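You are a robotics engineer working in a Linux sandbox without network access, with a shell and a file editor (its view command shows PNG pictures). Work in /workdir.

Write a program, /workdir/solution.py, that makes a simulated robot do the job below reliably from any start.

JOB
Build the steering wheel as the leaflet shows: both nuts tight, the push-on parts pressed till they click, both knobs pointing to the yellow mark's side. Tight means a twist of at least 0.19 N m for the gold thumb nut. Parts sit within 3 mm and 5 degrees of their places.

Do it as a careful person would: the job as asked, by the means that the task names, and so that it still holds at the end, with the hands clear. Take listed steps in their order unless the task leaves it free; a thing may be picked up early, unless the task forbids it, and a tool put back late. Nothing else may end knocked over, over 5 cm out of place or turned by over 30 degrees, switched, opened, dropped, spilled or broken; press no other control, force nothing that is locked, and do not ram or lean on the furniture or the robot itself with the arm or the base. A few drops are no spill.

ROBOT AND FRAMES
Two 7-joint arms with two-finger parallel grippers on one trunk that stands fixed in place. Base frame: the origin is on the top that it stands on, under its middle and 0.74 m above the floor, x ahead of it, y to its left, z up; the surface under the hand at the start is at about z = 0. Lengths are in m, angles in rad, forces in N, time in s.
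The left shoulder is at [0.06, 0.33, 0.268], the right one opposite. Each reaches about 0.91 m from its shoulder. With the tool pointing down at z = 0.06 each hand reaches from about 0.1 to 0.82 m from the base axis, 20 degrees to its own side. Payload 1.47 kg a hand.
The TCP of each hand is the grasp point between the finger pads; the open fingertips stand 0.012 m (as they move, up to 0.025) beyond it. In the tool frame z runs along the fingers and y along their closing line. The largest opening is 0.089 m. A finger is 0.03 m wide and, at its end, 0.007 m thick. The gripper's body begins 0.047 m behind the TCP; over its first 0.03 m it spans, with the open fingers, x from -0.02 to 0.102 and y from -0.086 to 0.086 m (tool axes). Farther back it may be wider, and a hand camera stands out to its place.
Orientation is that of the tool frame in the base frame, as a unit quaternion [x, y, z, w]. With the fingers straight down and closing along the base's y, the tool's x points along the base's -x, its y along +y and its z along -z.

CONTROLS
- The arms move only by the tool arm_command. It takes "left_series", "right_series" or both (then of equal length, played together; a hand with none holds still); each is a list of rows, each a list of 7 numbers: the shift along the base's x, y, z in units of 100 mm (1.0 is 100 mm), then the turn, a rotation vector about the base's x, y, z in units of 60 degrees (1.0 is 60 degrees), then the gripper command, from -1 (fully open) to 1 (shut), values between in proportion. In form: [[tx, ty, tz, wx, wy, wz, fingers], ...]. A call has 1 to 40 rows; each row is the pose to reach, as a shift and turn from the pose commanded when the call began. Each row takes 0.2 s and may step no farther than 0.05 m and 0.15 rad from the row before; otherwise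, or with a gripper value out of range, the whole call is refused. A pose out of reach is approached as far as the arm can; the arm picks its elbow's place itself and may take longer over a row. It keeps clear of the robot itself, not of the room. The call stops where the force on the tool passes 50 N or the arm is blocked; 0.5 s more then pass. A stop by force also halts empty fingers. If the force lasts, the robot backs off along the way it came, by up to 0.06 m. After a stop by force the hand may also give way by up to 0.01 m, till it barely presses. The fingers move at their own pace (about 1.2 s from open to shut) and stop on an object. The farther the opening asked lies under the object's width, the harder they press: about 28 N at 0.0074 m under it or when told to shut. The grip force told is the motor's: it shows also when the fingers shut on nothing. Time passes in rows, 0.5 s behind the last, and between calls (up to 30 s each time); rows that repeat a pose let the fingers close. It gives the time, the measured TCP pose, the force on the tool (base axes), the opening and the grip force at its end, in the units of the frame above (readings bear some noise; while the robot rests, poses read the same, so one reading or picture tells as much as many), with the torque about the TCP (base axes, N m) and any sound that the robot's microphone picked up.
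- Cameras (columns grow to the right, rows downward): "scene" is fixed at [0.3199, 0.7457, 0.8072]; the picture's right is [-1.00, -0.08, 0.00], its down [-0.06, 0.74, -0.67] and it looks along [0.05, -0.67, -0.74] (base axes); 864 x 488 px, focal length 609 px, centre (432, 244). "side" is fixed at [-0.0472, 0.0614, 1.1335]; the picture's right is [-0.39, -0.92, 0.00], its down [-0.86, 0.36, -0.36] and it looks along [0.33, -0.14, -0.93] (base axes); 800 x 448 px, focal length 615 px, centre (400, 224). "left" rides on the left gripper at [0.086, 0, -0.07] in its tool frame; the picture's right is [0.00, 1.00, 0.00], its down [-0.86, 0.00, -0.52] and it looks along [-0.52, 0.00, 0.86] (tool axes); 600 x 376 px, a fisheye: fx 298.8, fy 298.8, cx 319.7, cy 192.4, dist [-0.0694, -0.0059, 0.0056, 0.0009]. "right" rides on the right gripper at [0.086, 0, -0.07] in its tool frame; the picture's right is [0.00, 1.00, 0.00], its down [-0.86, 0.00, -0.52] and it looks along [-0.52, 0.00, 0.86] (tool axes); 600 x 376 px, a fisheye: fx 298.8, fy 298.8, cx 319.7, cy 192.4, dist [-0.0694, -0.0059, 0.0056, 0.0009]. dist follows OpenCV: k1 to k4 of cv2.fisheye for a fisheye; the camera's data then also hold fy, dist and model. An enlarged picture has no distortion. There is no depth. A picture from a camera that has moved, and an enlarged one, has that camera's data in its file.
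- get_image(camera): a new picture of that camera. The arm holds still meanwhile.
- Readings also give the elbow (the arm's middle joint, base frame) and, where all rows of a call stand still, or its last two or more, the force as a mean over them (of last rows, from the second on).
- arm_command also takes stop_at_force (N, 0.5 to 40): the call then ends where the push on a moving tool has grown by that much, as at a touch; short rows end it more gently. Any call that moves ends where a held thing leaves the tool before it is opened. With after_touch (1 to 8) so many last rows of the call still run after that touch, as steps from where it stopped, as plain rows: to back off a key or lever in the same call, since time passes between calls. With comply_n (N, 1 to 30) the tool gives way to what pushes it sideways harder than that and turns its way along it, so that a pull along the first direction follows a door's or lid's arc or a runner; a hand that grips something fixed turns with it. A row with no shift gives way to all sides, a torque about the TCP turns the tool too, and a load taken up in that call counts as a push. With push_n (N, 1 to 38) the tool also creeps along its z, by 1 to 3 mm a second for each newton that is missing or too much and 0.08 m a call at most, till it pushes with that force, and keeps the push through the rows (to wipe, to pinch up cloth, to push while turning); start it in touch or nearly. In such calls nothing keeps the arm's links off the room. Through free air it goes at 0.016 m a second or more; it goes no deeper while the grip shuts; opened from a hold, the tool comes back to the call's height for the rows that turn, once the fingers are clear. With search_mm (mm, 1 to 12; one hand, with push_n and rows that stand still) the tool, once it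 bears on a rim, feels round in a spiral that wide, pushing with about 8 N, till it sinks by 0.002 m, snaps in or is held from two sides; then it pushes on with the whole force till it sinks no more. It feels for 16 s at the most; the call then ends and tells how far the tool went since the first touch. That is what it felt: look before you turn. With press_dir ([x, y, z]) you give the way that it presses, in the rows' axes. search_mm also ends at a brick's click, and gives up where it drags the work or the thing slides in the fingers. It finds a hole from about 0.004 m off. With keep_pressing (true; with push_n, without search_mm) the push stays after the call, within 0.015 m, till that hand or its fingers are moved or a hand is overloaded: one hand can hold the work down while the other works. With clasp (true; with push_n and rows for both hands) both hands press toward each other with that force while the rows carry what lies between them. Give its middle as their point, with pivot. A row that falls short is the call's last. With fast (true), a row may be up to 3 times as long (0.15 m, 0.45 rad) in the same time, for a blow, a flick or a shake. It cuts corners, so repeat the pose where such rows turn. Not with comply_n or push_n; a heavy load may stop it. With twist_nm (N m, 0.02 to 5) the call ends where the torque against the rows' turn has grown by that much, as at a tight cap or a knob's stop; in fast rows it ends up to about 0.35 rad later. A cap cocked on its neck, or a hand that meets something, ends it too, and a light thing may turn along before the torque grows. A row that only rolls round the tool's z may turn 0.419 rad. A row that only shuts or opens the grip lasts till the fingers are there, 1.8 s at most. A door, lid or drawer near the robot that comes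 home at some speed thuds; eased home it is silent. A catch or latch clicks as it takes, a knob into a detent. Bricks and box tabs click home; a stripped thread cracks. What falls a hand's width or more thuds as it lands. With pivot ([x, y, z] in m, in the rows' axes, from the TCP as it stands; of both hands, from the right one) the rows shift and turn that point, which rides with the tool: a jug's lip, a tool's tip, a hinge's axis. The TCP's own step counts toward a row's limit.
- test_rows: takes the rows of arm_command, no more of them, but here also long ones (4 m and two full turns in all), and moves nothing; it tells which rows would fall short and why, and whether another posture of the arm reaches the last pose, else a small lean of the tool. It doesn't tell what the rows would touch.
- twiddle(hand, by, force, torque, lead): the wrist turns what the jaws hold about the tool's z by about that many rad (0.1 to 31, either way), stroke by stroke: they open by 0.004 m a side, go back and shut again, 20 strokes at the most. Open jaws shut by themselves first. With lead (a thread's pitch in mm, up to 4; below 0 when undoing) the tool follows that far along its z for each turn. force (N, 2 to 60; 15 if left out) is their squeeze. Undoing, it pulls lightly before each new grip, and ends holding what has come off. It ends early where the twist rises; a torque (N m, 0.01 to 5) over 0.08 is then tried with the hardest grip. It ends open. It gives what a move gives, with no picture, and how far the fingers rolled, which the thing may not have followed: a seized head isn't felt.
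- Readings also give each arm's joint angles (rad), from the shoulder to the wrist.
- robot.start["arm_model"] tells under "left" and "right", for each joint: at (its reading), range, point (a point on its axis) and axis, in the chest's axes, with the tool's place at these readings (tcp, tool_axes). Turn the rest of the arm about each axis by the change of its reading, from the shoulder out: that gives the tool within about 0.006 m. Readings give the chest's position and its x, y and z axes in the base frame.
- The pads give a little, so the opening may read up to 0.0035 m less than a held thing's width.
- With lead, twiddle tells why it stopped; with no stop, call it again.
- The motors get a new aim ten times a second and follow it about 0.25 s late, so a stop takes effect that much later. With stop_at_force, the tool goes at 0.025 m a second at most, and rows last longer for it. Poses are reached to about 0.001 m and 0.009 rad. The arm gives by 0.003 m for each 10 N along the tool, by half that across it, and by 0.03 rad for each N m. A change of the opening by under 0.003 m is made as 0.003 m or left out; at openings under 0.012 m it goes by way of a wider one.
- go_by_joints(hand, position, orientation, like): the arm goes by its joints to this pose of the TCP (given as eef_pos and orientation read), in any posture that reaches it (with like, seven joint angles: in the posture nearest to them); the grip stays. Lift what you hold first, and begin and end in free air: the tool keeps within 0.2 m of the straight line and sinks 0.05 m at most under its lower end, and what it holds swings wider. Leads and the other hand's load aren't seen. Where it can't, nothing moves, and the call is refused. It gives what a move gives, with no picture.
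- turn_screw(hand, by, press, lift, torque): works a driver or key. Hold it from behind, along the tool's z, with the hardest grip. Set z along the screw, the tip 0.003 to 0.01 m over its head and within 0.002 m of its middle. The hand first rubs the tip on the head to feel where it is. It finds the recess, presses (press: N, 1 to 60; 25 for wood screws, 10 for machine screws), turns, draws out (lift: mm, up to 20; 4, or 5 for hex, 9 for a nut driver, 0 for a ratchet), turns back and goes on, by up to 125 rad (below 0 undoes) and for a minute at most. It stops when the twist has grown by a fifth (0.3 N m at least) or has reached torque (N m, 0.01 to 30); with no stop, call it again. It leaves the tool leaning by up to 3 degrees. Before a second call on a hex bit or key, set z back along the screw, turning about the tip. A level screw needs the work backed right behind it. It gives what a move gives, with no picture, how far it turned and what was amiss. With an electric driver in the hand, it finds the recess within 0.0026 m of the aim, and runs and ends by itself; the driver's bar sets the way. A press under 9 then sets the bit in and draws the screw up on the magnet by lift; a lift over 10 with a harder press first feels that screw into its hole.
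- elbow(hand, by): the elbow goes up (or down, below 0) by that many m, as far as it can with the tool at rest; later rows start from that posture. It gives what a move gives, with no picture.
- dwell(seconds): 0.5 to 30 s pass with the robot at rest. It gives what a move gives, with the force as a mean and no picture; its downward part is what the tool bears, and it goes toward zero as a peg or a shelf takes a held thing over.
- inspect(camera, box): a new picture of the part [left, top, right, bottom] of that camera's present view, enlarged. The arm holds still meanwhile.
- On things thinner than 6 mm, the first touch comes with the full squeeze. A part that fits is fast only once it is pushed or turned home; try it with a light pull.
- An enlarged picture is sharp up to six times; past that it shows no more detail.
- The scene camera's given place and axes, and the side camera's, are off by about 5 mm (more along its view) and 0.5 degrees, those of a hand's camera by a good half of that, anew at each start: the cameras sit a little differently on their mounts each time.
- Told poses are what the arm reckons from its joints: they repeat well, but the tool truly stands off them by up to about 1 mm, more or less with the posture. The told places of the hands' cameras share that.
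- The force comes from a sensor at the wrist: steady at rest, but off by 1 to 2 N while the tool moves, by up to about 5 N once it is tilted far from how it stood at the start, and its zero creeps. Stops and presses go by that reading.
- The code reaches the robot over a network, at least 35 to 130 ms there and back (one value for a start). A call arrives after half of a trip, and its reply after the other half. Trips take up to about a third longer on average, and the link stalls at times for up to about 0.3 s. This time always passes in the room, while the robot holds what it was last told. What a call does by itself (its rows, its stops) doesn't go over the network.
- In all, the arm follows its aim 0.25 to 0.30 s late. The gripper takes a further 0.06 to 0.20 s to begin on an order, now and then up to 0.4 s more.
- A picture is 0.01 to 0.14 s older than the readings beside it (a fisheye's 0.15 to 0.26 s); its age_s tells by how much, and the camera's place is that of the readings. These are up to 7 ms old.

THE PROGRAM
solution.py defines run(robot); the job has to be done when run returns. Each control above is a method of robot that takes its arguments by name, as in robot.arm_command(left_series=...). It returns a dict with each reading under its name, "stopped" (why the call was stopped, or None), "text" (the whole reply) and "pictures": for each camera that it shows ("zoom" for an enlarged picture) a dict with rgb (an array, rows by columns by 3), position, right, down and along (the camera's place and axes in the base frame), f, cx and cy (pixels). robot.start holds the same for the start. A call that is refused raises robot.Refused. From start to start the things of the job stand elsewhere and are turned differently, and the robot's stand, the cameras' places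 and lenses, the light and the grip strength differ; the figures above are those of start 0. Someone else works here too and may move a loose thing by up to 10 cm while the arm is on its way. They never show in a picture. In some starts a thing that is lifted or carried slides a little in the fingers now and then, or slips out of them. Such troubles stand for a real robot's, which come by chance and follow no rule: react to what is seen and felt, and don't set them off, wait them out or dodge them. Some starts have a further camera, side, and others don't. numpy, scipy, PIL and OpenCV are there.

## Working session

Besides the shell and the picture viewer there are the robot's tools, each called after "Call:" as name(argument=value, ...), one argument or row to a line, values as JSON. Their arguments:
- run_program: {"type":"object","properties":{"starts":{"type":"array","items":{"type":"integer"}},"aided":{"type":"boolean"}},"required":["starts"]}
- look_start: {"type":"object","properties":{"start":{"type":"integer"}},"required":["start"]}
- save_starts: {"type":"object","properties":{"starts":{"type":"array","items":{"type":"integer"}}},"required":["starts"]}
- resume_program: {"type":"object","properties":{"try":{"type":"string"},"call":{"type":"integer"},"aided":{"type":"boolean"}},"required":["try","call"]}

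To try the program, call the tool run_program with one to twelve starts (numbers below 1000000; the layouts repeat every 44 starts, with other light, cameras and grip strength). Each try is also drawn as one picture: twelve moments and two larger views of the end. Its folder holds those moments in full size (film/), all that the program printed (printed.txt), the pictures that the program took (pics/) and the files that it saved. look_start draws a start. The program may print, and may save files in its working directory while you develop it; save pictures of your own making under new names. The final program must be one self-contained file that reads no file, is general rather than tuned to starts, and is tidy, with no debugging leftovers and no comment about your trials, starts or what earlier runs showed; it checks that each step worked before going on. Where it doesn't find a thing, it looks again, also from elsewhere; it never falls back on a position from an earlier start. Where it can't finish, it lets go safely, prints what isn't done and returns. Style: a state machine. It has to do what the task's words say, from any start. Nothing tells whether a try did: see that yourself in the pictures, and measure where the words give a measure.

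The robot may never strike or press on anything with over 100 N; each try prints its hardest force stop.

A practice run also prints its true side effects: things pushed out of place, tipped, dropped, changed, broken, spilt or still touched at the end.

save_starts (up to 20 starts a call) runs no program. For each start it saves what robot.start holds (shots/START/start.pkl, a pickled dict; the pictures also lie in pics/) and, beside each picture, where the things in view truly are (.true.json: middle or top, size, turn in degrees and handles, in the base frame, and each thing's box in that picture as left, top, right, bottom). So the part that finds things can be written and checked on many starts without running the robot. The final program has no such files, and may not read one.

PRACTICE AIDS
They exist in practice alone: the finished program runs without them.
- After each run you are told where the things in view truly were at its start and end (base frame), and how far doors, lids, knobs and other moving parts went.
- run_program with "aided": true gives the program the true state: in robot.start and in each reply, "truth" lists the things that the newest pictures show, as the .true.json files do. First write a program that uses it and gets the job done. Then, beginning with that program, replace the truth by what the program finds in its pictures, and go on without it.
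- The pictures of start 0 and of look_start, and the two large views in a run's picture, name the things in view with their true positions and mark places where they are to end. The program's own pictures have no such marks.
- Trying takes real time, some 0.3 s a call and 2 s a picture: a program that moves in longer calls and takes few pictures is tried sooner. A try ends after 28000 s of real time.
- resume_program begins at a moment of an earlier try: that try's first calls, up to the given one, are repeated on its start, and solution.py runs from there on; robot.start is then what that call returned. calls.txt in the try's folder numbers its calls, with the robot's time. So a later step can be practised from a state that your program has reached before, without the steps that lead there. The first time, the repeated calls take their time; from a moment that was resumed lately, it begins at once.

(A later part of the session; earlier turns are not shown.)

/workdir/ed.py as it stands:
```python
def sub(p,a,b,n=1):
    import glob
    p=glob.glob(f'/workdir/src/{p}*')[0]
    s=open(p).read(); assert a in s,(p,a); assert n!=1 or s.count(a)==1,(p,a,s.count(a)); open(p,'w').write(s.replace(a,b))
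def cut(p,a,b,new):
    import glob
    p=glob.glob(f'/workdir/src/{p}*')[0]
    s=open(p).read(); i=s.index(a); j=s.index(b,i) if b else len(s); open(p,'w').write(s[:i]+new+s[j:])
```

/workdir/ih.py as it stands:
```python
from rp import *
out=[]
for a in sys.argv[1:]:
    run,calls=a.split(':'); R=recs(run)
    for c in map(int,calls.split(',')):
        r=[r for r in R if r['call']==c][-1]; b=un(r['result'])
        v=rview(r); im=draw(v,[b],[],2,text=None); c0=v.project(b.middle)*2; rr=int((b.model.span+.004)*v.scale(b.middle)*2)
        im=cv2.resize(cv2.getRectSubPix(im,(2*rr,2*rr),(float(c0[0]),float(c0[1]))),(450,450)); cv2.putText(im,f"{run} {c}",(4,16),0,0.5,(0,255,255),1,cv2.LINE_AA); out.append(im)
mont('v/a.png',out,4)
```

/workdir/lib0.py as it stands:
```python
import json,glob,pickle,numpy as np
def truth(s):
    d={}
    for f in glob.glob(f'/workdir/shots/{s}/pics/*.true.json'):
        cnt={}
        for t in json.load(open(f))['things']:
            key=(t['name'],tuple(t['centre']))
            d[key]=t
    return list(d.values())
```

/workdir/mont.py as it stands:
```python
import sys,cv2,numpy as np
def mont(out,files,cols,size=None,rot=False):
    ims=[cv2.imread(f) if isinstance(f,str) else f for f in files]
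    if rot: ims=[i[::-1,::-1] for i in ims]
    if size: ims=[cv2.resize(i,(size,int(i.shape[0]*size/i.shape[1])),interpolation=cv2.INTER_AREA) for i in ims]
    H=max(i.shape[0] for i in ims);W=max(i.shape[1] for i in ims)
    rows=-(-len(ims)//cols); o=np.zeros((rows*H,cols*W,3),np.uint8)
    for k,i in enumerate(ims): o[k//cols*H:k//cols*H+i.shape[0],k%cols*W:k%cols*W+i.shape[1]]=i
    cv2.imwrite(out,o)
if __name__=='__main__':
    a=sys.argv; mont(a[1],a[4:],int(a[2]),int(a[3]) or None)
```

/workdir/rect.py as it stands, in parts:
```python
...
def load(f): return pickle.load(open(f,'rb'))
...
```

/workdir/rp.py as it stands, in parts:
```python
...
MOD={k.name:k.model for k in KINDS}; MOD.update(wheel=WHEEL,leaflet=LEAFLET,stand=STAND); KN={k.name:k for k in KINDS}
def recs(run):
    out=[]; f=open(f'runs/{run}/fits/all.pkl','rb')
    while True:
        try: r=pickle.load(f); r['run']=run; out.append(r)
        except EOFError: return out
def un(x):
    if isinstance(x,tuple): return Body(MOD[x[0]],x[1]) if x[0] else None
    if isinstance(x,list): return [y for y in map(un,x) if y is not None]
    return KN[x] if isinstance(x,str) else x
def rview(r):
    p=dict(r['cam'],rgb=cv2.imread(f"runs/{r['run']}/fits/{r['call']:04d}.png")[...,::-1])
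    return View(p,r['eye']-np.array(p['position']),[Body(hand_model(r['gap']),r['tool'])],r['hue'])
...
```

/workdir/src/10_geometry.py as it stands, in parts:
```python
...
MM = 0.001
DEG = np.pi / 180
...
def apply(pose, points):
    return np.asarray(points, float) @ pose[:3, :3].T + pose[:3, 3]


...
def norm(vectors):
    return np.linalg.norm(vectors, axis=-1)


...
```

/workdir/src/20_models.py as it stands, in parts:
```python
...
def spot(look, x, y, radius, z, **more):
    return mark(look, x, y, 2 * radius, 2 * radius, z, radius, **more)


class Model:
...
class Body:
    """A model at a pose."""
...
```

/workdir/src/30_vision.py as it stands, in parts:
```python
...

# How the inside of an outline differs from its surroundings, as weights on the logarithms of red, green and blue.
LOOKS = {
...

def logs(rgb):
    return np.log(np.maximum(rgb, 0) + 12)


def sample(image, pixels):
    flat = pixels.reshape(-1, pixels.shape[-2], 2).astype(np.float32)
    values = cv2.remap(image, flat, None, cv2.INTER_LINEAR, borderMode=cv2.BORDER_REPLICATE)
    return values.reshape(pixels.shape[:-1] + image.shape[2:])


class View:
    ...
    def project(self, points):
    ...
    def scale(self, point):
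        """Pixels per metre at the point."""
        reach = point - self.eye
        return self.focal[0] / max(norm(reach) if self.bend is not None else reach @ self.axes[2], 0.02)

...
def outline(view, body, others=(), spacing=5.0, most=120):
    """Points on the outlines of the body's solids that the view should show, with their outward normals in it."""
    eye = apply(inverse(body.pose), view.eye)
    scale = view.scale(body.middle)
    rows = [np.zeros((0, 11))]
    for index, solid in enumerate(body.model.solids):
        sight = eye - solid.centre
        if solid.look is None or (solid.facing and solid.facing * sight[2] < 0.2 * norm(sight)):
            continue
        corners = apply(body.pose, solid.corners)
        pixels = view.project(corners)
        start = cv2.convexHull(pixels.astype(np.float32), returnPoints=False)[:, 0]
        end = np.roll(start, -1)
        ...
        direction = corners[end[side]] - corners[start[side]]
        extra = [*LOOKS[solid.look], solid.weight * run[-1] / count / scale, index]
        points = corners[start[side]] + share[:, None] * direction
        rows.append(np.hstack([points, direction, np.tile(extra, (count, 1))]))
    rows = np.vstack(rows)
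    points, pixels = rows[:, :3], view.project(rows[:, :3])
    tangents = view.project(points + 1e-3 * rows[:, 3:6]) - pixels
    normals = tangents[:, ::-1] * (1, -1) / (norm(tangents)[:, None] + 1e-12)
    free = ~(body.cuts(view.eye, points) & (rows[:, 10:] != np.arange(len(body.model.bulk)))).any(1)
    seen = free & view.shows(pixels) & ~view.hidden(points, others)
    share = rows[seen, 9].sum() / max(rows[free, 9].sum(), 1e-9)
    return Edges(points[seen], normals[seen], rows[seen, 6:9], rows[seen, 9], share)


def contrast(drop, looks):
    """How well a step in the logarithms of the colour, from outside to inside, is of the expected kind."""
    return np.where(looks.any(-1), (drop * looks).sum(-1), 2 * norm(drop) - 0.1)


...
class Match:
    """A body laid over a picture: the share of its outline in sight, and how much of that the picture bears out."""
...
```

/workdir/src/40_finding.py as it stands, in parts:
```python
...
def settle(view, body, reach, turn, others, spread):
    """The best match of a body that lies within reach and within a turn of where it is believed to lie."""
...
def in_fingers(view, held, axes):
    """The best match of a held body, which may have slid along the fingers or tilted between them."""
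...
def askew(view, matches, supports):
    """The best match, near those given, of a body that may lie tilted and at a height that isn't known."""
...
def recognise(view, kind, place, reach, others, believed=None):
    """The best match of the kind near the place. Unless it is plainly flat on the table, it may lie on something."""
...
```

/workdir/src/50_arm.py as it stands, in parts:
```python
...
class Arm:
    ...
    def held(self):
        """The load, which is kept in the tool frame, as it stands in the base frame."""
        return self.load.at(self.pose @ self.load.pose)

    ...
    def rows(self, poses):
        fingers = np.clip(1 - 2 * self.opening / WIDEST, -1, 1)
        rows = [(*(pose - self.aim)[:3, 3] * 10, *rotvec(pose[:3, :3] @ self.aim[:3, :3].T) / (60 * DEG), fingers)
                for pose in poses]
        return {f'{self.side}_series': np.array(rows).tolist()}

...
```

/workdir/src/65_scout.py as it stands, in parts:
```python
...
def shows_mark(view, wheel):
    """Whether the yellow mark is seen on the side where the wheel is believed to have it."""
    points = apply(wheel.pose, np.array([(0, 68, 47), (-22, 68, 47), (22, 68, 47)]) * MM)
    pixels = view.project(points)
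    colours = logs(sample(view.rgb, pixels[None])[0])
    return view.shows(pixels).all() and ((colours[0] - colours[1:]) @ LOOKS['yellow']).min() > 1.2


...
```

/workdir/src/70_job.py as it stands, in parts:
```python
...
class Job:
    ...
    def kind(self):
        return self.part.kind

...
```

View /workdir/v/a.png

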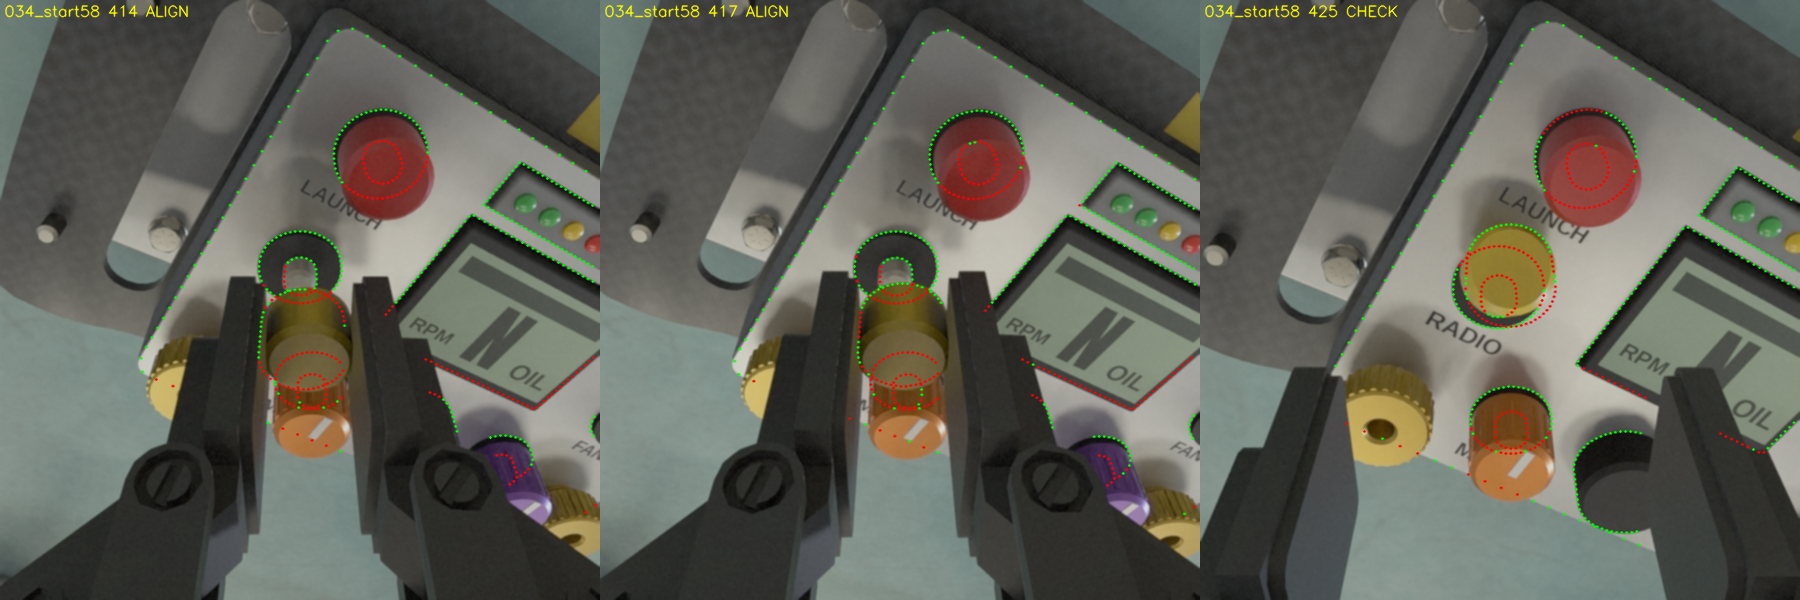

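```bash
cd /workdir && python3 ih.py 034_start58:432,435,438,450,453,457,414,417 && cat t_inh.py; cat dev.py | head -40
```

```text
from rp import *
import multiprocessing as mp
def variant(view, held, axes):
    slid = foremost(fit(view, held.moved(axes @ (across, 0, along) * MM), FIRMLY_HELD, 2 * MM, axes=axes)
                    for along in (0, 3, 6, 9, 12) for across in (0, -2.5, 2.5))
    centred = slid.body.moved(axes[:, 1] * ((held.middle - slid.body.middle) @ axes[:, 1]))
    slid = strongest([slid, *[fit(view, body.moved(axes[:, 1] * side * MM), FIRMLY_HELD, 0.9 * MM, axes=axes) for body in (centred,) for side in (0, -1, 1)]])
    tilted = foremost(fit(view, slid.body.moved(turn=axes[:, 1] * tilt * DEG), LOOSELY_HELD, 3 * MM, axes=axes)
                      for tilt in (0, -5, 5, -11, 11))
    return tilted if tilted.support > slid.support + 0.15 else slid
def one(run):
    out=[]
    for r in recs(run):
        if r['fn']=='in_fingers':
            v=rview(r); held,axes=un(r['args'][0]),r['args'][1]
            f=lambda m:(m.support,apply(inverse(r['tool']),m.body.middle)*1e3,m.body.tilt/DEG)
            out.append(dict(run=run,call=r['call'],name=r['args'][0][0],a=f(in_fingers(v,held,axes)),b=f(variant(v,held,axes))))
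    return out
if __name__=='__main__':
    runs=[p.split('/')[-1] for g in('029','030','032') for p in sorted(glob.glob(f'runs/{g}_*'))]
    with mp.Pool(2) as P: D=sum(P.map(one,runs,1),[])
    np.set_printoptions(precision=1)
    for name in KN:
        L=[d for d in D if d['name']==name]
        print(name,len(L),*[(np.percentile([d[k][0] for d in L],[0,10,50])*100,np.percentile([abs(d[k][1][1]) for d in L],[50,90,100])) for k in 'ab'])
    for d in D:
        if norm(d['a'][1]-d['b'][1])>0.7: print(d['run'][1:],d['call'],d['name'],'%.2f'%d['a'][0],d['a'][1],'%.2f'%d['b'][0],d['b'][1])
import sys,glob,pickle,json,numpy as np,cv2
np.set_printoptions(suppress=True,linewidth=200,precision=2)
import types
S=types.ModuleType('sol'); sys.modules['sol']=S
exec(compile(''.join(open(f).read() for f in sorted(glob.glob('/workdir/src/[1-8]*.py'))),'sol','exec'),S.__dict__)
globals().update({k:v for k,v in S.__dict__.items() if not k.startswith('__')})
from mont import mont
from lib0 import truth
def load(f): return pickle.load(open(f,'rb'))
def toolpose(p):
    h=p['hand']; st=p['state']; return make_pose(st[h+'_eef_pos'],Rotation.from_quat(st[h+'_orientation']).as_matrix())
def draw(view,bodies,others=(),k=1.5,crop=None,text=None):
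    im=cv2.resize((255*(view.rgb[...,::-1].clip(0,255)/255)**.65).astype(np.uint8),None,fx=k,fy=k,interpolation=cv2.INTER_CUBIC)
    for b in bodies:
        e=outline(view,b,[o for o in others if o is not b])
        if not len(e.points): continue
        fin=max(0.7*MM*view.scale(b.pose[:3,3]),1.6); o,st=trace(view,e,fin)
        for x,oo,ss in zip(view.project(e.points),o,st): cv2.circle(im,tuple(int(v) for v in ((x+.5)*k-.5)*16),12,(0,255,0) if abs(oo)<0.6*fin and ss>0.36 else (0,0,255),-1,cv2.LINE_AA,4)
    if crop:
        c=view.project(bodies[0].pose[:3,3])*k; r=int(crop*view.scale(bodies[0].pose[:3,3])*k); im=cv2.resize(cv2.getRectSubPix(im,(2*r,2*r),(float(c[0]),float(c[1]))),(450,450))
    if text: cv2.putText(im,text,(4,16),0,0.5,(0,255,255),1,cv2.LINE_AA)
    return im
def bundle(views,make,par,pose,fixed=(),shifts=None,reaches=(3,2,1.2,.8,.7,.7),viewsig=.4,posesig=(20,20,.01,.01,.01,50),others=None,dsig=3):
    """joint fit of model dimensions, pose, a shared camera offset (shifts = tool axes per view) and per-view offsets"""
    from scipy.optimize import least_squares
    names=[k for k in par if k not in fixed]; m=len(names); nv=len(views); x=np.r_[[par[k] for k in names],np.zeros(9+3*nv)]; x0=x.copy()
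    def un(x):
        P=dict(par); P.update(zip(names,x[:m])); M=moved(pose,x[m:m+3]*MM,x[m+3:m+6]*MM)
        return make(type('o',(),P)),P,[moved(M,-(x[m+9+3*v:m+12+3*v]+(shifts[v]@x[m+6:m+9] if shifts else 0))*MM) for v in range(nv)],M
    for it,reach in enumerate(reaches):
        mod,P,Ms,M=un(x); rows=[]
        alt=[]
        for j in range(m):
            y=x.copy(); y[j]+=0.2; alt.append(un(y)[0])
        A=[];b=[];w=[]
        for v,(vw,Mv) in enumerate(zip(views,Ms)):
            sc=vw.scale(Mv[:3,3]); rad=max(reach*MM*sc,1.6)
            for si,so in enumerate(mod.solids):
                if so.look is None: continue
                one=Model(*[s if k==si else __import__('copy').copy(s) for k,s in enumerate(mod.solids)])
```

View /workdir/v/a.png

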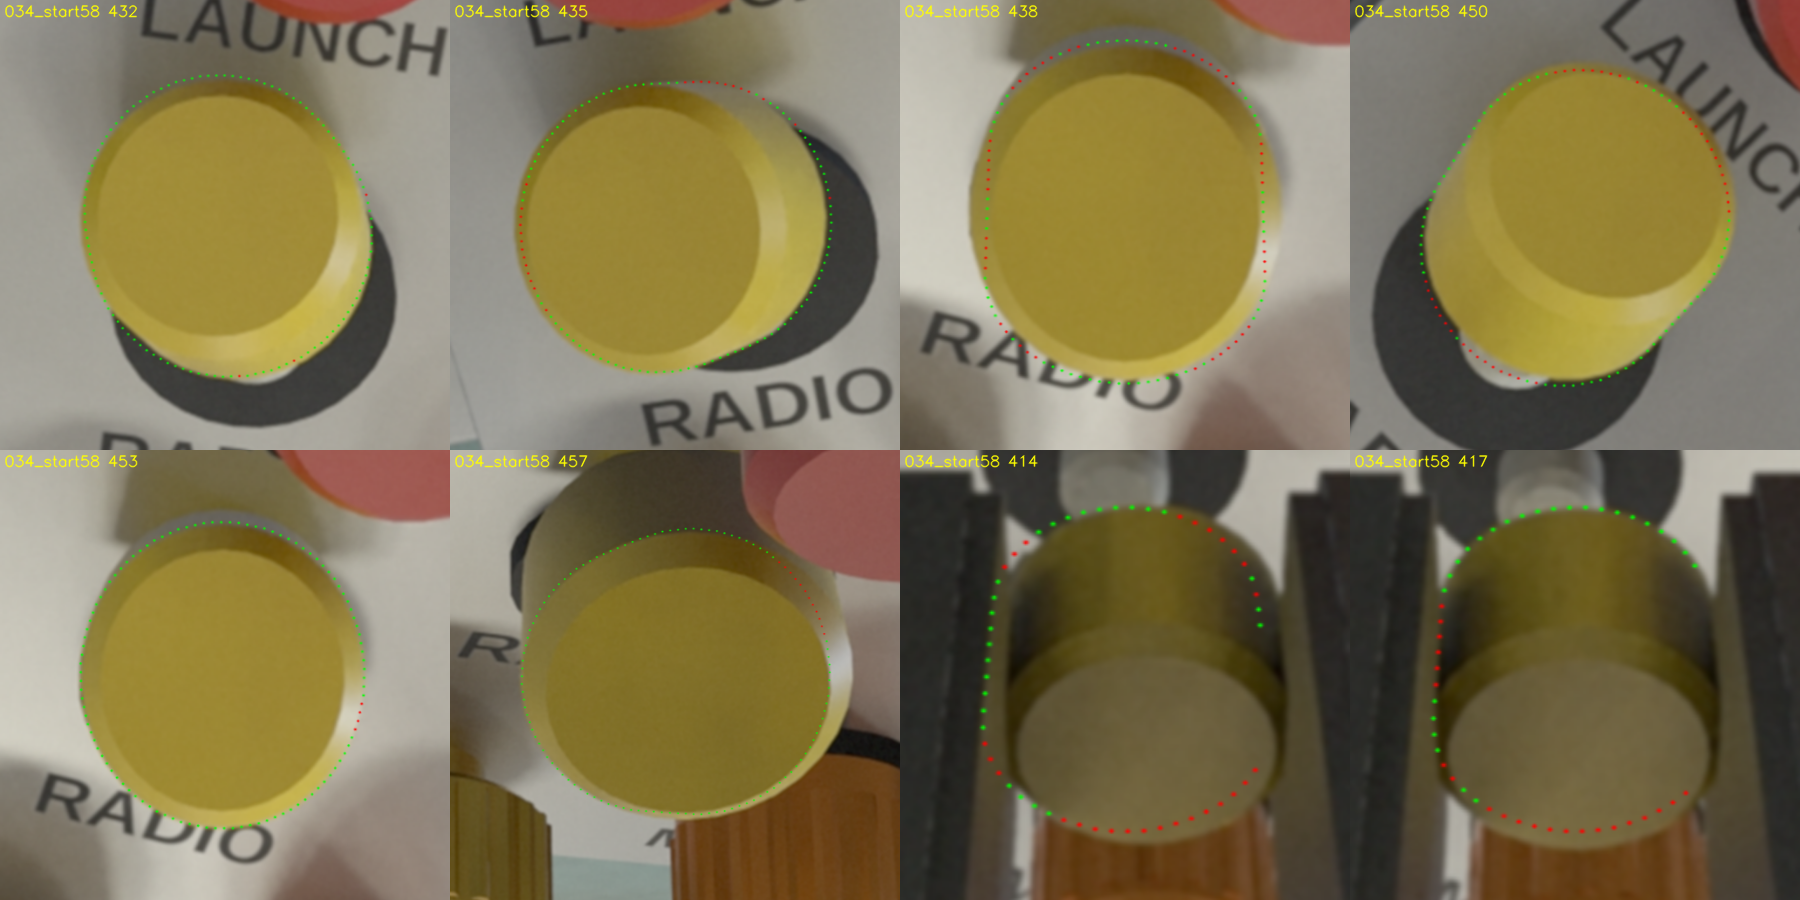

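```bash
cd /workdir && cat > b_inh.py <<'EOF'
# collects in-hand records with truth -> inh.pkl
from rp import *
NAMES = {'circuit board':'board','light bar':'light bar','display':'display','face plate':'face','thumb nut':'nut','orange knob':'orange','purple knob':'purple','red cap':'red button','yellow cap':'yellow','green cap':'green button','blue cap':'blue','hand grip':'grip','wheel':'wheel'}
def tr(r,name,near):
    L=[t for t in r['truth'] or [] if NAMES[name] in t['name']]
    return min(L,key=lambda t:norm(np.array(t['centre'])-near)) if L else None
def centre(name,b): return apply(b.pose,(0,.002,.044)) if name=='wheel' else b.middle
if __name__=='__main__':
    D=[]
    for run in [p.split('/')[-1] for g in('028','029','030','032','033','034') for p in sorted(glob.glob(f'runs/{g}_*'))]:
        R=recs(run); first=True
        for i,r in enumerate(R):
            if r['fn']!='in_fingers': continue
            p=R[i-1]; name=r['result'][0]; b=un(r['result']); t=tr(r,name,b.middle)
            if not t or p['call']!=r['call'] or not p['result'][0]: continue
            cb=un(p['result']); tc=tr(p,p['result'][0],cb.middle)
            if not tc: continue
            ec=centre(p['result'][0],cb)-tc['centre']
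            r=dict(r,name=name,true=np.array(t['centre'])+ec*(1,1,0),tilt=t['tilt'],first=R[i-2]['fn']!='in_fingers'); del r['truth']; D.append(r)
    pickle.dump(D,open('inh.pkl','wb'))
    np.set_printoptions(precision=1)
    for name in KN:
        L=[d for d in D if d['name']==name]; F=[d for d in L if d['first']]
        e=np.array([d['tool'][:3,:3].T@(un(d['result']).middle-d['true']) for d in L])*1e3
        s=np.array([d['tool'][:3,:3].T@(d['true']-un(d['args'][0]).middle) for d in F])*1e3
        print(f'{name:14}',len(L),'err med',np.median(e,0),'sd',e.std(0),'max',abs(e-np.median(e,0)).max(0),'| slid med',np.median(s,0),'sd',s.std(0))
        print('      big slides',*[x for x in s if norm(x-np.median(s,0))>2.5])
EOF
python3 b_inh.py
```

```text
circuit board  79 err med [-0.1 -1.   0.3] sd [0.8 1.2 0.4] max [4.8 3.2 0.9] | slid med [ 0.1  1.  -0.1] sd [1.6 1.3 0.6]
      big slides [ 4.8  1.4 -0.2] [-2.5  0.9  0.1] [ 5.5  1.4 -0.2] [ 0.2 -1.7  0. ] [-0.6 -1.6  0.5] [0.1 1.5 3.7] [ 1.4 -2.4 -0.3] [-3.3  0.1 -0.3] [ 3.3  1.3 -0.4] [-2.2 -1.9  0. ] [ 0.6  3.6 -0.4]
light bar      61 err med [-0.5 -0.  -0.1] sd [0.6 0.4 0.5] max [2.1 0.8 1.6] | slid med [-0.2  0.1  0.2] sd [1.  1.  0.6]
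      big slides [0.7 0.3 2.8]
display        61 err med [-0.3 -0.  -0.2] sd [0.7 0.4 0.2] max [3.2 0.8 0.5] | slid med [0.1 0.3 0.1] sd [1.4 1.  1.7]
      big slides [-3.1  1.1  0.3] [-0.   0.5  4.8] [-2.4 -0.1  0.2] [1.7 0.2 9.2] [-1.3  2.7 -0.1] [-3.1  1.4 -0.4] [ 3.1 -2.  -0.1] [ 1.6 -2.2 -0.2] [-1.   0.8  6.2] [ 2.3  1.5 -0.2]
face plate     73 err med [-0.2  1.2  0.4] sd [0.4 1.7 0.5] max [1.  3.5 1.1] | slid med [-0.  -0.4 -0.4] sd [1.4 1.8 0.4]
      big slides [0.5 2.1 0.3] [ 1.3 -2.5 -0.1] [-3.2 -0.4  0.1] [ 2.2 -3.2 -0.8] [0.3 3.3 0.2] [-3.1 -0.6  0.1] [ 1.2 -3.4 -0.7] [-1.7  3.  -0.5] [-3.8 -2.4 -0.4] [ 3.1 -3.  -0.9] [-1.7 -3.4 -0.5] [ 1.9  2.7 -0.5] [-0.9 -2.8 -0.6] [ 0.3 -2.5  1.5] [-0.4  2.7 -0.2] [ 1.7  1.7 -0.4] [ 2.   3.2 -0.4]
thumb nut      159 err med [-0.8  0.   0.7] sd [1.7 0.6 1.3] max [11.6  3.   3.8] | slid med [-0.  0. -0.] sd [1.4 1.  0.9]
      big slides [1.2 0.8 2.8] [10.3 -3.1 -0.8] [-2.3 -1.5 -0.3] [-1.  -0.8 -3.4] [-0.6 -1.1 -3.3] [-0.8 -0.8 -3.2] [-2.8 -1.4  1.8] [-2.7 -1.2  1.1] [-1.1 -0.3 -2.4] [-0.4 -0.3 -3.2] [-0.8 -0.6 -2.5] [ 0.5 -0.1 -2.6] [ 1.8  1.8 -0.5]
orange knob    62 err med [-0.1  0.1 -0.3] sd [0.5 0.5 0.5] max [1.3 1.3 1.2] | slid med [-0.2  0.3  0. ] sd [1.1 1.  0.4]
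      big slides [ 0.4 -2.2  0.3] [ 1.1 -1.9  0.9] [-3.3 -1.  -0.7]
purple knob    59 err med [-0.3 -0.1 -0.1] sd [0.5 0.5 0.5] max [1.5 1.  1.6] | slid med [0.4 0.3 0.2] sd [1.4 0.8 0.5]
      big slides [ 1.4 -1.3 -1.6] [-2.4  1.   0.2] [-2.  -0.5 -0. ] [-3.5 -1.1 -0.1]
red cap        50 err med [ 0.1 -0.  -0.1] sd [0.8 0.5 0.8] max [1.7 1.2 2. ] | slid med [-0.1  0.3  0. ] sd [1.2 1.1 0.4]
      big slides [-2.3  1.5  0.6] [-2.   2.3  0.5] [-0.7  2.7  0.3]
yellow cap     59 err med [-0.3 -0.2 -0.1] sd [1.5 0.6 1.1] max [6.5 1.9 3.8] | slid med [-0.3  0.2  0. ] sd [1.5 1.  0.9]
      big slides [ 5.3 -2.2 -0.3] [ 4.4 -0.3  4.6] [-3.2  0.1  0.8] [-3.9 -1.1 -0.7] [-3.   0.6 -2.6] [-1.3  3.2  0.4]
green cap      57 err med [-0.   0.   0.1] sd [2.  0.9 7.5] max [ 8.8  4.1 57.2] | slid med [-0.8  0.4 -0. ] sd [1.7 1.1 8.6]
      big slides [ 2.5 -1.   0.3] [-2.1  2.4  1. ] [ 0.1 -2.1  0.3] [ 0.8 -1.7  0.3] [ -8.7  -1.2 -57.3] [ 0.7 -1.7 -0.7]
blue cap       53 err med [-0.2 -0.  -0.1] sd [1.1 0.5 1.1] max [3.6 2.2 3.3] | slid med [-0.5 -0.   0.1] sd [1.1 1.1 0.4]
      big slides [ 2.4  0.6 -0.6] [ 1.8 -2.   0.4] [-0.6  2.3  1. ]
hand grip      130 err med [ 1.8 -0.2  2.2] sd [1.4 0.7 1.3] max [11.6  5.5  4. ] | slid med [-3.3  0.7  0.2] sd [1.7 1.4 0.8]
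      big slides [-14.8   4.2  -0.7] [-5.4 -1.5 -0.3] [-3.8 -2.8  1. ] [-5.1 -2.1  0.2] [-1.4 -1.3  2.8] [-4.  -1.2  2.4] [-2.1 -2.1 -0.2] [-1.9 -1.5  1.6] [-1. -1. -0.] [-6.5  1.5 -0.2] [-6.  -1.5  2.5] [-5.1 -2.4 -0.1] [-4.8  3.9  1.8] [-0.9  0.4 -0.4] [-5.1  2.4  0.9] [-1.9 -1.8 -0.1] [-3.   1.1  2.7]
```

```bash
cd /workdir && cat > b_inh2.py <<'EOF'
from rp import *
D=pickle.load(open('inh.pkl','rb'))
np.set_printoptions(precision=1)
for name in ['thumb nut','yellow cap','green cap','blue cap','red cap']:
    L=[d for d in D if d['name']==name]
    e=np.array([d['tool'][:3,:3].T@(un(d['result']).middle-d['true']) for d in L])*1e3
    print(name, 'x pct',np.percentile(e[:,0],[5,25,50,75,95]),'z',np.percentile(e[:,2],[5,25,50,75,95]))
    for i in np.argsort(-norm(e))[:7]:
        d=L[i]; print('   ',d['run'],d['call'],e[i],'tilt %.0f'%(un(d['result']).tilt/DEG),d['tilt'],d['first'], d['tool'][:3,:3].T@(d['true']-un(d['args'][0]).middle)*1e3)
EOF
python3 b_inh2.py
```

```text
thumb nut x pct [-2.1 -1.4 -0.8 -0.2  0.5] z [-0.4  0.1  0.7  1.2  4. ]
    030_start25 298 [-12.4   3.    3.6] tilt 0 0 False [12.6 -3.3 -3.2]
    030_start25 295 [-10.3   2.6   3.3] tilt 0 0 True [10.3 -3.1 -0.8]
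    028_start12 229 [ 9.3 -0.9 -0.1] tilt 1 1 False [-8.8  0.7 -0.5]
    030_start25 509 [-0.9  0.7  4.4] tilt 0 179 False [ 1.2 -0.8 -4.3]
    030_start18 262 [-3.4 -0.4  2.6] tilt 6 0 True [ 1.  -0.7 -0.4]
    030_start25 573 [-0.5  0.4  4.2] tilt 0 180 False [ 0.  -0.5 -3.8]
    030_start25 666 [-0.9 -0.4  4.1] tilt 0 180 True [ 0.5 -0.1 -2.6]
yellow cap x pct [-3.  -0.6 -0.3  0.5  1.8] z [-1.8 -0.5 -0.1  0.3  1.3]
    030_start22 481 [-6.8  0.2  0.4] tilt 0 0 True [ 4.4 -0.3  4.6]
    030_start18 484 [-5.   1.2  0.4] tilt 0 0 True [ 5.3 -2.2 -0.3]
    034_start58 417 [-3.5 -0.5  3.7] tilt 0 0 False [ 2.9  1.7 -2.7]
    034_start58 414 [-2.9 -1.7  3.2] tilt 0 0 True [ 0.3  2.3 -0.3]
    032_start28 430 [ 2.9 -0.5 -2.9] tilt 4 0 True [-0.5  0.9 -0.6]
    032_start28 433 [ 2.  -0.7 -2.7] tilt 0 5 False [-2.1  0.6  3.5]
    034_start63 468 [ 1.8 -1.  -2.3] tilt 0 0 True [-1.3  2.   0.5]
green cap x pct [-1.8 -0.6 -0.   0.8  1.7] z [-1.1 -0.3  0.1  0.6  1.6]
    032_start25 515 [ 8.7  1.2 57.3] tilt 0 8 True [ -8.7  -1.2 -57.3]
    030_start18 522 [-7.1 -4.1 -0.1] tilt 0 0 False [7.7 4.2 0.4]
    030_start18 528 [-6.8 -3.  -0.4] tilt 0 0 False [6.8 2.6 0.5]
    028_start14 502 [-1.9  1.2  1.7] tilt 0 0 True [ 2.5 -1.   0.3]
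    029_start20 464 [ 2.5 -0.4 -0.7] tilt 0 0 False [-2.2  0.6  0.7]
    033_start10 502 [ 1.4 -1.5 -0.9] tilt 0 0 False [-0.7  1.4 -0.1]
    029_start17 441 [ 1.7 -0.3 -1.3] tilt 0 0 True [-2.4  1.2  0.6]
blue cap x pct [-1.8 -0.7 -0.2  0.4  1.8] z [-2.3 -0.4 -0.1  0.4  1.6]
    029_start17 501 [ 3.4 -0.3 -3.2] tilt 0 6 False [-3.4  0.5  3.2]
    029_start17 498 [ 2.9 -0.4 -3.3] tilt 6 0 True [-1.   0.9  0.1]
    032_start30 542 [-2.   2.2  2.9] tilt 0 0 True [-0.8 -1.9 -0.3]
    033_start2 523 [-2.5  0.2  2.7] tilt 0 0 True [ 0.6 -1.3  0.4]
    032_start28 522 [ 2.1 -0.5 -2.8] tilt 6 0 True [0.8 1.4 0.3]
    034_start63 555 [ 1.4 -1.1 -2. ] tilt 0 0 True [-0.6  2.3  1. ]
    034_start50 479 [ 1.4 -1.3 -1.7] tilt 0 0 True [-1.6  1.   0.6]
red cap x pct [-1.1 -0.5  0.1  0.8  1.4] z [-1.2 -0.6 -0.1  0.4  1.4]
    029_start17 368 [ 1.8 -0.8 -1.2] tilt 0 0 True [-1.4  2.3 -0.1]
    028_start12 384 [ 1.5 -1.2 -1.1] tilt 0 0 True [-2.4  0.6  0.4]
    032_start25 421 [-0.6 -0.7  1.9] tilt 0 0 True [ 0.8  0.7 -0.3]
    032_start25 424 [-0.5  0.3  1.9] tilt 0 0 False [ 0.6 -0.5 -1.9]
    034_start56 383 [ 1.1 -0.8 -1.5] tilt 0 0 True [-0.8  2.2  0.1]
    034_start64 323 [-1.3 -0.   1.5] tilt 0 0 True [-0.5  0.1  0. ]
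    030_start18 430 [-1.5 -0.   0.7] tilt 0 0 True [1.6 0.3 0.6]
```

```bash
cd /workdir && cat > c_top.py <<'EOF'
from rp import *
import collections
P=collections.defaultdict(list); C=collections.defaultdict(list)
rs=np.arange(6,12.5,0.1); an=np.linspace(0,2*np.pi,72,endpoint=False)
for run in [p.split('/')[-1] for p in sorted(glob.glob('runs/033_*'))]:
    for r in recs(run):
        n=r['result'][0]
        if r['fn']=='recognise' and r['state']=='APPROACH' and n and ('cap' in n or 'knob' in n or 'nut' in n):
            b=un(r['result']); v=rview(r)
            if b.tilt>0.05 or v.scale(b.middle)<6000: continue
            pts=apply(b.pose,np.stack([np.outer(np.cos(an),rs)*MM,np.outer(np.sin(an),rs)*MM,np.full((72,len(rs)),b.model.high[2])],-1))
            L=logs(sample(v.rgb,v.project(pts))); g=norm(L[:,2:]-L[:,:-2])
            k=n.split()[1]; win=(rs[1:-1]<(8.7 if k!='nut' else 11.3))&(rs[1:-1]>7)
            P[k].append(np.median(rs[1:-1][win][g[:,win].argmax(1)]))
            i=np.abs(rs-P[k][-1]).argmin(); C[n].append(np.percentile(norm(L[:,i+4]-L[:,i-4]),[10,50,90]))
for k in P: print(k,len(P[k]),np.percentile(P[k],[10,50,90]))
for k in C: print(k,np.median(C[k],0))
EOF
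python3 c_top.py; sed -n 1,30p t_onwheel.py
```

```text
nut 38 [10.88 11.   11.2 ]
knob 45 [8.3  8.5  8.65]
cap 74 [8.  8.1 8.1]
thumb nut [0.12 0.44 0.82]
orange knob [0.11 0.41 1.01]
purple knob [0.15 0.37 0.77]
red cap [0.16 0.44 0.99]
yellow cap [0.14 0.44 0.87]
green cap [0.14 0.31 0.69]
blue cap [0.15 0.34 0.72]
from t_plan import *
rng=np.random.default_rng(int(sys.argv[1]))
def sink(b,bodies):
    skin=apply(b.pose,b.model.skin); bodies=[o for o in bodies if o.distance(b.middle*(1,1,0)+Z*.07)<b.model.span+.03]; osk=np.vstack([apply(o.pose,o.model.skin) for o in bodies]); osk=osk[norm((osk-b.middle)[:,:2])<b.model.span]; osk=np.vstack([osk,[9,9,9]])
    for z in np.arange(0.095,0.04,-0.0007):
        p=skin+Z*z
        if min(p[:,2].min(),*[o.distance(p).min() for o in bodies],b.moved(Z*z).distance(osk).min())<0: break
    return b.moved(Z*z)
names=sys.argv[3:]; res=collections.Counter()
for it in range(int(sys.argv[2])):
    s=int(rng.choice([0,1,2,3,4,5,6])); w,arms,pl=setup(s); k=[k for k in KINDS if any(n in k.name for n in names)]; k=k[rng.integers(len(k))]
    for q in KINDS[:KINDS.index(k)]:
        for p,seat in zip([p for p in w.parts if p.kind is q],q.seats): p.seat=seat; p.body=None
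    p=next(p for p in w.parts if p.kind is k); seat=k.seats[0]
    for tr in range(60):
        rest=rng.integers(len(k.rests)); tilt=rot(rot(Z*rng.uniform(0,7))@X*rng.uniform(0,25 if k.model.span<.07 else 14)*DEG*(k.model.span>.02 or rng.random()<.2))
        loc=np.array([rng.uniform(-.12,.12),rng.uniform(-.06,.06),0])
        if k.model.span>.07: loc*=.4
        b=sink(Body(k.model,k.model.resting(tilt@rot(Z*rng.uniform(0,7))@rot(k.rests[rest]),apply(w.wheel.pose,loc))),w.assembly())
        z=b.footing[2]*1e3
        if min(abs(z-h) for h in (46,52,69,71,66))<1.3 or (k.model.span>.05 and z<80): break
    p.body=b; t0=time.time(); g=pl.best(p,seat); dt=time.time()-t0
    x=ways(pl,g,p,k) if g else 'NONE'; key=(k.name.split()[-1],rest); res[key+(bool(g) and 'NO' not in x,)]+=1
    if 'NO' in x or dt>10: print(s,k.name,'rest',rest,'tilt %.0f'%(b.tilt/DEG),(loc*1e3).round()[:2],'z%.0f'%z,g and desc(g,p),x,'%.1fs'%dt,flush=True)
print(sorted(res.items()))
```

```bash
cd /workdir && rm -rf src_bak3 && cp -r src src_bak3 && python3 - <<'EOF'
from ed import *
cut('30', "# How the inside", "def logs", '''# How the inside of an outline differs from its surroundings: weights on the logarithms of red, green and blue,
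# and on a difference of any kind.
LOOKS = {
    'light': (1, 1, 1, 0), 'dark': (-1, -1, -1, 0), 'any': (0, 0, 0, 2), 'faint': (0, 0, 0, 4),
    'grey': (7, -7, 0, 0), 'paper': (6, -4, 0, 0), 'carbon': (2, -4, -1, 0), 'red': (3, -1.5, -1.5, 0),
    'orange': (3, -1, -2, 0), 'yellow': (2, 1, -3, 0), 'green': (-2.5, 5, -2.5, 0), 'plain': (2.5, -5, 2.5, 0),
    'blue': (-3, -1, 4, 0), 'purple': (1, -4, 3, 0), 'on orange': (-3, 1, 2, 0), 'on purple': (-1, 4, -3, 0),
}


''')
sub('30', "rows = [np.zeros((0, 11))]", "rows = [np.zeros((0, 12))]")
sub('30', "(rows[:, 10:] != np.arange", "(rows[:, 11:] != np.arange")
sub('30', "share = rows[seen, 9].sum() / max(rows[free, 9].sum(), 1e-9)", "share = rows[seen, 10].sum() / max(rows[free, 10].sum(), 1e-9)")
sub('30', "rows[seen, 6:9], rows[seen, 9], share)", "rows[seen, 6:10], rows[seen, 10], share)")
sub('30', "return np.where(looks.any(-1), (drop * looks).sum(-1), 2 * norm(drop) - 0.1)", "return (drop * looks[..., :3]).sum(-1) + (norm(drop) - 0.05) * looks[..., 3]")
sub('65', "@ LOOKS['yellow']).min()", "@ LOOKS['yellow'][:3]).min()")
EOF
cat > b_inh3.py <<'EOF'
from rp import *
import multiprocessing as mp
D=[d for d in pickle.load(open('inh.pkl','rb')) if d['first'] and d['tilt']<90 and not (d['run'] in('030_start25','030_start18','030_start22') ) and norm(d['true']-un(d['args'][0]).middle)<0.02]
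def model(name,w,look='faint'):
    c=name.split()[0]; m=MOD[name]
    if not w: return m
    r={'cap':8.1,'knob':8.5,'nut':11}[name.split()[1]]
    return Model(*m.solids,spot(look,0,0,r,m.bulk[0].corners[:,2].max()/MM,weight=w))
V=eval(sys.argv[1]); names=[n for n in KN if any(k in n for k in sys.argv[2:])]
def one(d):
    v=rview(d); held,axes=un(d['args'][0]),d['args'][1]; out=[]
    for var in V:
        m=in_fingers(v,Body(model(d['name'],*var),held.pose),axes)
        out.append([*(d['tool'][:3,:3].T@(m.body.middle-d['true'])*1e3),m.support,m.body.tilt/DEG])
    return out
if __name__=='__main__':
    np.set_printoptions(precision=2)
    for name in names:
        L=[d for d in D if d['name']==name]
        with mp.Pool(2) as P: E=np.array(P.map(one,L))
        for j,var in enumerate(V):
            e=E[:,j]; med=np.median(e[:,:3],0)
            print(f'{name:12}{len(L)}',var,'med',med,'sd',e[:,:3].std(0),'max',abs(e[:,:3]-med).max(0),'su',np.percentile(e[:,3],[0,10,50]),'tilted',(e[:,4]>2).sum())
EOF
time python3 b_inh3.py "[(0,),(0.5,),(1,),(1,'any')]" cap knob nut
```

```text
thumb nut   88 (0,) med [-0.8  -0.    0.37] sd [0.75 0.47 0.59] max [1.97 1.32 1.78] su [0.72 0.79 0.85] tilted 0
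thumb nut   88 (0.5,) med [-0.46 -0.07  0.27] sd [0.62 0.45 0.46] max [1.81 1.22 1.08] su [0.77 0.82 0.87] tilted 0
thumb nut   88 (1,) med [-0.37 -0.05  0.2 ] sd [0.61 0.44 0.43] max [1.72 1.18 1.07] su [0.8  0.85 0.89] tilted 0
thumb nut   88 (1, 'any') med [-0.4  -0.08  0.23] sd [0.61 0.43 0.44] max [1.7  1.16 1.1 ] su [0.78 0.83 0.88] tilted 0
orange knob 42 (0,) med [-0.1   0.01 -0.35] sd [0.5  0.47 0.48] max [1.48 1.3  1.12] su [0.82 0.86 0.9 ] tilted 0
orange knob 42 (0.5,) med [-0.06  0.03 -0.32] sd [0.46 0.47 0.46] max [1.41 1.26 0.97] su [0.84 0.86 0.91] tilted 0
orange knob 42 (1,) med [ 0.09  0.04 -0.37] sd [0.45 0.46 0.45] max [1.4  1.21 0.98] su [0.85 0.88 0.92] tilted 0
orange knob 42 (1, 'any') med [ 0.02  0.01 -0.39] sd [0.45 0.46 0.43] max [1.44 1.25 0.93] su [0.85 0.87 0.91] tilted 0
purple knob 42 (0,) med [-0.14 -0.04 -0.3 ] sd [0.54 0.51 0.47] max [1.33 1.09 1.59] su [0.83 0.85 0.91] tilted 0
purple knob 42 (0.5,) med [-0.17 -0.03 -0.26] sd [0.5  0.49 0.41] max [1.32 1.01 1.35] su [0.83 0.86 0.92] tilted 0
purple knob 42 (1,) med [-0.08 -0.03 -0.29] sd [0.5  0.48 0.42] max [1.32 1.   1.38] su [0.85 0.88 0.92] tilted 0
purple knob 42 (1, 'any') med [-0.15 -0.04 -0.28] sd [0.51 0.48 0.4 ] max [1.3  1.01 1.39] su [0.83 0.85 0.91] tilted 0
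red cap     41 (0,) med [-0.04 -0.08 -0.1 ] sd [0.81 0.52 0.75] max [1.87 1.25 1.95] su [0.5  0.73 0.81] tilted 1
red cap     41 (0.5,) med [ 0.21 -0.02 -0.16] sd [0.67 0.52 0.66] max [1.44 1.26 1.47] su [0.72 0.79 0.84] tilted 0
red cap     41 (1,) med [ 0.28 -0.03 -0.25] sd [0.66 0.51 0.61] max [1.53 1.22 1.55] su [0.79 0.82 0.87] tilted 0
red cap     41 (1, 'any') med [ 0.24 -0.03 -0.23] sd [0.66 0.52 0.6 ] max [1.59 1.22 1.47] su [0.76 0.8  0.86] tilted 0
yellow cap  43 (0,) med [-0.06 -0.17 -0.26] sd [0.93 0.59 0.91] max [2.88 1.89 3.46] su [0.42 0.56 0.66] tilted 0
yellow cap  43 (0.5,) med [ 0.23 -0.15 -0.61] sd [0.58 0.51 0.5 ] max [1.39 1.7  1.49] su [0.51 0.65 0.75] tilted 0
yellow cap  43 (1,) med [ 0.3  -0.17 -0.71] sd [0.62 0.46 0.48] max [1.19 1.06 1.25] su [0.7  0.72 0.78] tilted 0
yellow cap  43 (1, 'any') med [ 0.26 -0.17 -0.65] sd [0.62 0.46 0.47] max [1.25 1.06 1.02] su [0.67 0.71 0.77] tilted 0
green cap   40 (0,) med [-0.1  -0.09  0.13] sd [0.95 0.47 0.78] max [2.15 1.28 1.66] su [0.51 0.63 0.75] tilted 0
green cap   40 (0.5,) med [ 0.1  -0.05 -0.04] sd [0.87 0.48 0.72] max [2.17 1.27 1.59] su [0.61 0.67 0.79] tilted 0
green cap   40 (1,) med [ 0.17 -0.   -0.11] sd [0.8  0.49 0.61] max [2.02 1.18 1.68] su [0.69 0.72 0.81] tilted 0
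green cap   40 (1, 'any') med [ 0.16  0.01 -0.15] sd [0.79 0.48 0.59] max [2.05 1.12 1.67] su [0.64 0.7  0.78] tilted 0
blue cap    40 (0,) med [ 0.08  0.   -0.05] sd [0.98 0.51 0.94] max [2.53 1.31 2.74] su [0.47 0.58 0.75] tilted 0
blue cap    40 (0.5,) med [ 0.15 -0.05 -0.35] sd [0.73 0.44 0.66] max [2.52 1.02 2.26] su [0.66 0.69 0.8 ] tilted 0
blue cap    40 (1,) med [ 0.27 -0.04 -0.42] sd [0.69 0.44 0.46] max [2.5  1.07 1.02] su [0.72 0.75 0.83] tilted 0
blue cap    40 (1, 'any') med [ 0.24 -0.03 -0.43] sd [0.67 0.44 0.45] max [2.47 1.1  1.03] su [0.69 0.72 0.82] tilted 0
real	2m47.940s
user	5m12.352s
sys	0m1.314s
```

```bash
cd /workdir && cp src_bak3/30_vision.py src_bak3/65_scout.py src/ && ls runs | cut -c1-3 | uniq -c | tr '\n' ' ' && cat > b_rec.py <<'EOF'
from b_inh import *
import multiprocessing as mp, os, collections
def model(name,w):
    m=MOD[name]
    if not w: return m
    r={'cap':8.1,'knob':8.5,'nut':11}[name.split()[1]]
    return Model(*m.solids,spot('any',0,0,r,m.bulk[0].corners[:,2].max()/MM,weight=w))
V=[0,0.6,1]
def swap(x,name,mod):
    if isinstance(x,Body): return Body(mod,x.pose) if x.model is MOD[name] else x
    if isinstance(x,Kind): return replace(x,model=mod)
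    return x
def one(r):
    v=rview(r); name=r['result'][0]; a=un(r['args']); t=tr(r,name,un(r['result']).middle); out=[]
    for w in V:
        mod=model(name,w)
        if r['fn']=='recognise': m=recognise(v,*[swap(x,name,mod) for x in a])
        elif r['fn']=='askew': m=askew(v,[Match(swap(b,name,mod)) for b in a[0]],a[1])
        else: m=settle(v,swap(a[0],name,mod),*a[1:])
        out.append([norm(m.body.middle-t['centre'])*1e3,m.support,m.body.tilt/DEG-t['tilt'],m.share])
    return out
if __name__=='__main__':
    G=collections.defaultdict(list)
    for run in [p.split('/')[-1] for g in sys.argv[1:] for p in sorted(glob.glob(f'runs/{g}_*')) if os.path.exists(p+'/fits/all.pkl')]:
        for r in recs(run):
            n=r['result'][0]
            if r['fn'] in('recognise','askew','settle') and n and any(k in n for k in('cap','knob','nut')) and r.get('truth'):
                b=un(r['result']); t=tr(r,n,b.middle)
                if not t: continue
                far=norm(b.middle-t['centre'])>0.025
                G[(r['fn'],'false' if far else 'raised' if t['centre'][2]>0.03 else 'tipped' if t['tilt']>20 else 'flat')].append(r)
    rng=np.random.default_rng(0); np.set_printoptions(precision=2)
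    for k,L in sorted(G.items()):
        n=len(L); L=[L[i] for i in sorted(rng.permutation(n)[:70])]
        with mp.Pool(2) as P: E=np.array(P.map(one,L))
        pickle.dump(([(r['run'],r['call'],r['result'][0]) for r in L],E),open(f'v/rec_{k[0]}_{k[1]}.pkl','wb'))
        for j,w in enumerate(V):
            e=E[:,j]
            print(k,n,w,'err',np.percentile(e[:,0],[50,75,90]),'su',np.percentile(e[:,1],[5,25,50,90]),'>.65:',(e[:,1]>.65).sum(),'tilt bad',(abs(e[:,2])>12).sum(),flush=True)
EOF
time python3 b_rec.py 025 026 027 029 031 032 034 2>&1 | tail -40
```

```text
      1 003       1 004       1 005       1 006       1 007       1 008       1 009       1 010       1 011       1 012       1 013       1 014       1 015       1 016       1 017       1 018      12 019       1 020       4 021       4 022       4 023       3 024       4 025       4 026       4 027       4 028       8 029       8 030       1 031       8 032       8 033      12 034 ('askew', 'raised') 156 0.6 err [ 3.69 12.   21.89] su [0.61 0.69 0.81 0.9 ] >.65: 61 tilt bad 32
('askew', 'raised') 156 1 err [ 2.95  7.07 16.79] su [0.56 0.68 0.76 0.89] >.65: 57 tilt bad 23
('recognise', 'false') 101 0 err [ 256.48  368.41 1011.97] su [0.   0.28 0.39 0.77] >.65: 16 tilt bad 49
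('recognise', 'false') 101 0.6 err [ 257.87  369.   1011.97] su [0.   0.27 0.36 0.73] >.65: 14 tilt bad 49
('recognise', 'false') 101 1 err [ 258.33  367.18 1011.97] su [0.   0.27 0.39 0.73] >.65: 14 tilt bad 54
('recognise', 'flat') 764 0 err [1.36 1.93 2.28] su [0.93 0.97 0.99 1.  ] >.65: 70 tilt bad 0
('recognise', 'flat') 764 0.6 err [1.36 1.93 2.29] su [0.83 0.86 0.9  0.97] >.65: 70 tilt bad 0
('recognise', 'flat') 764 1 err [1.36 1.92 2.3 ] su [0.79 0.82 0.87 0.98] >.65: 70 tilt bad 0
('recognise', 'raised') 76 0 err [2.09 2.76 3.67] su [0.9  0.94 0.98 0.99] >.65: 70 tilt bad 4
('recognise', 'raised') 76 0.6 err [1.89 2.46 3.07] su [0.76 0.83 0.88 0.96] >.65: 69 tilt bad 2
('recognise', 'raised') 76 1 err [1.94 2.36 3.  ] su [0.7  0.8  0.84 0.93] >.65: 68 tilt bad 2
('recognise', 'tipped') 37 0 err [1.98 2.24 2.7 ] su [0.78 0.93 0.97 1.  ] >.65: 37 tilt bad 0
('recognise', 'tipped') 37 0.6 err [1.98 2.24 2.7 ] su [0.78 0.93 0.94 1.  ] >.65: 37 tilt bad 0
('recognise', 'tipped') 37 1 err [1.98 2.28 2.82] su [0.76 0.91 0.93 1.  ] >.65: 36 tilt bad 0
multiprocessing.pool.RemoteTraceback: 
"""
Traceback (most recent call last):
  File "/workdir/b_rec.py", line 19, in one
    else: m=settle(v,swap(a[0],name,mod),*a[1:])
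            ~~~~~~^^^^^^^^^^^^^^^^^^^^^^^^^^^^^^
TypeError: settle() takes 6 positional arguments but 7 were given
"""

The above exception was the direct cause of the following exception:

Traceback (most recent call last):
  File "/workdir/b_rec.py", line 35, in <module>
    with mp.Pool(2) as P: E=np.array(P.map(one,L))
                                     ~~~~~^^^^^^^
TypeError: settle() takes 6 positional arguments but 7 were given
real	4m25.327s
user	8m23.938s
sys	0m2.842s
```

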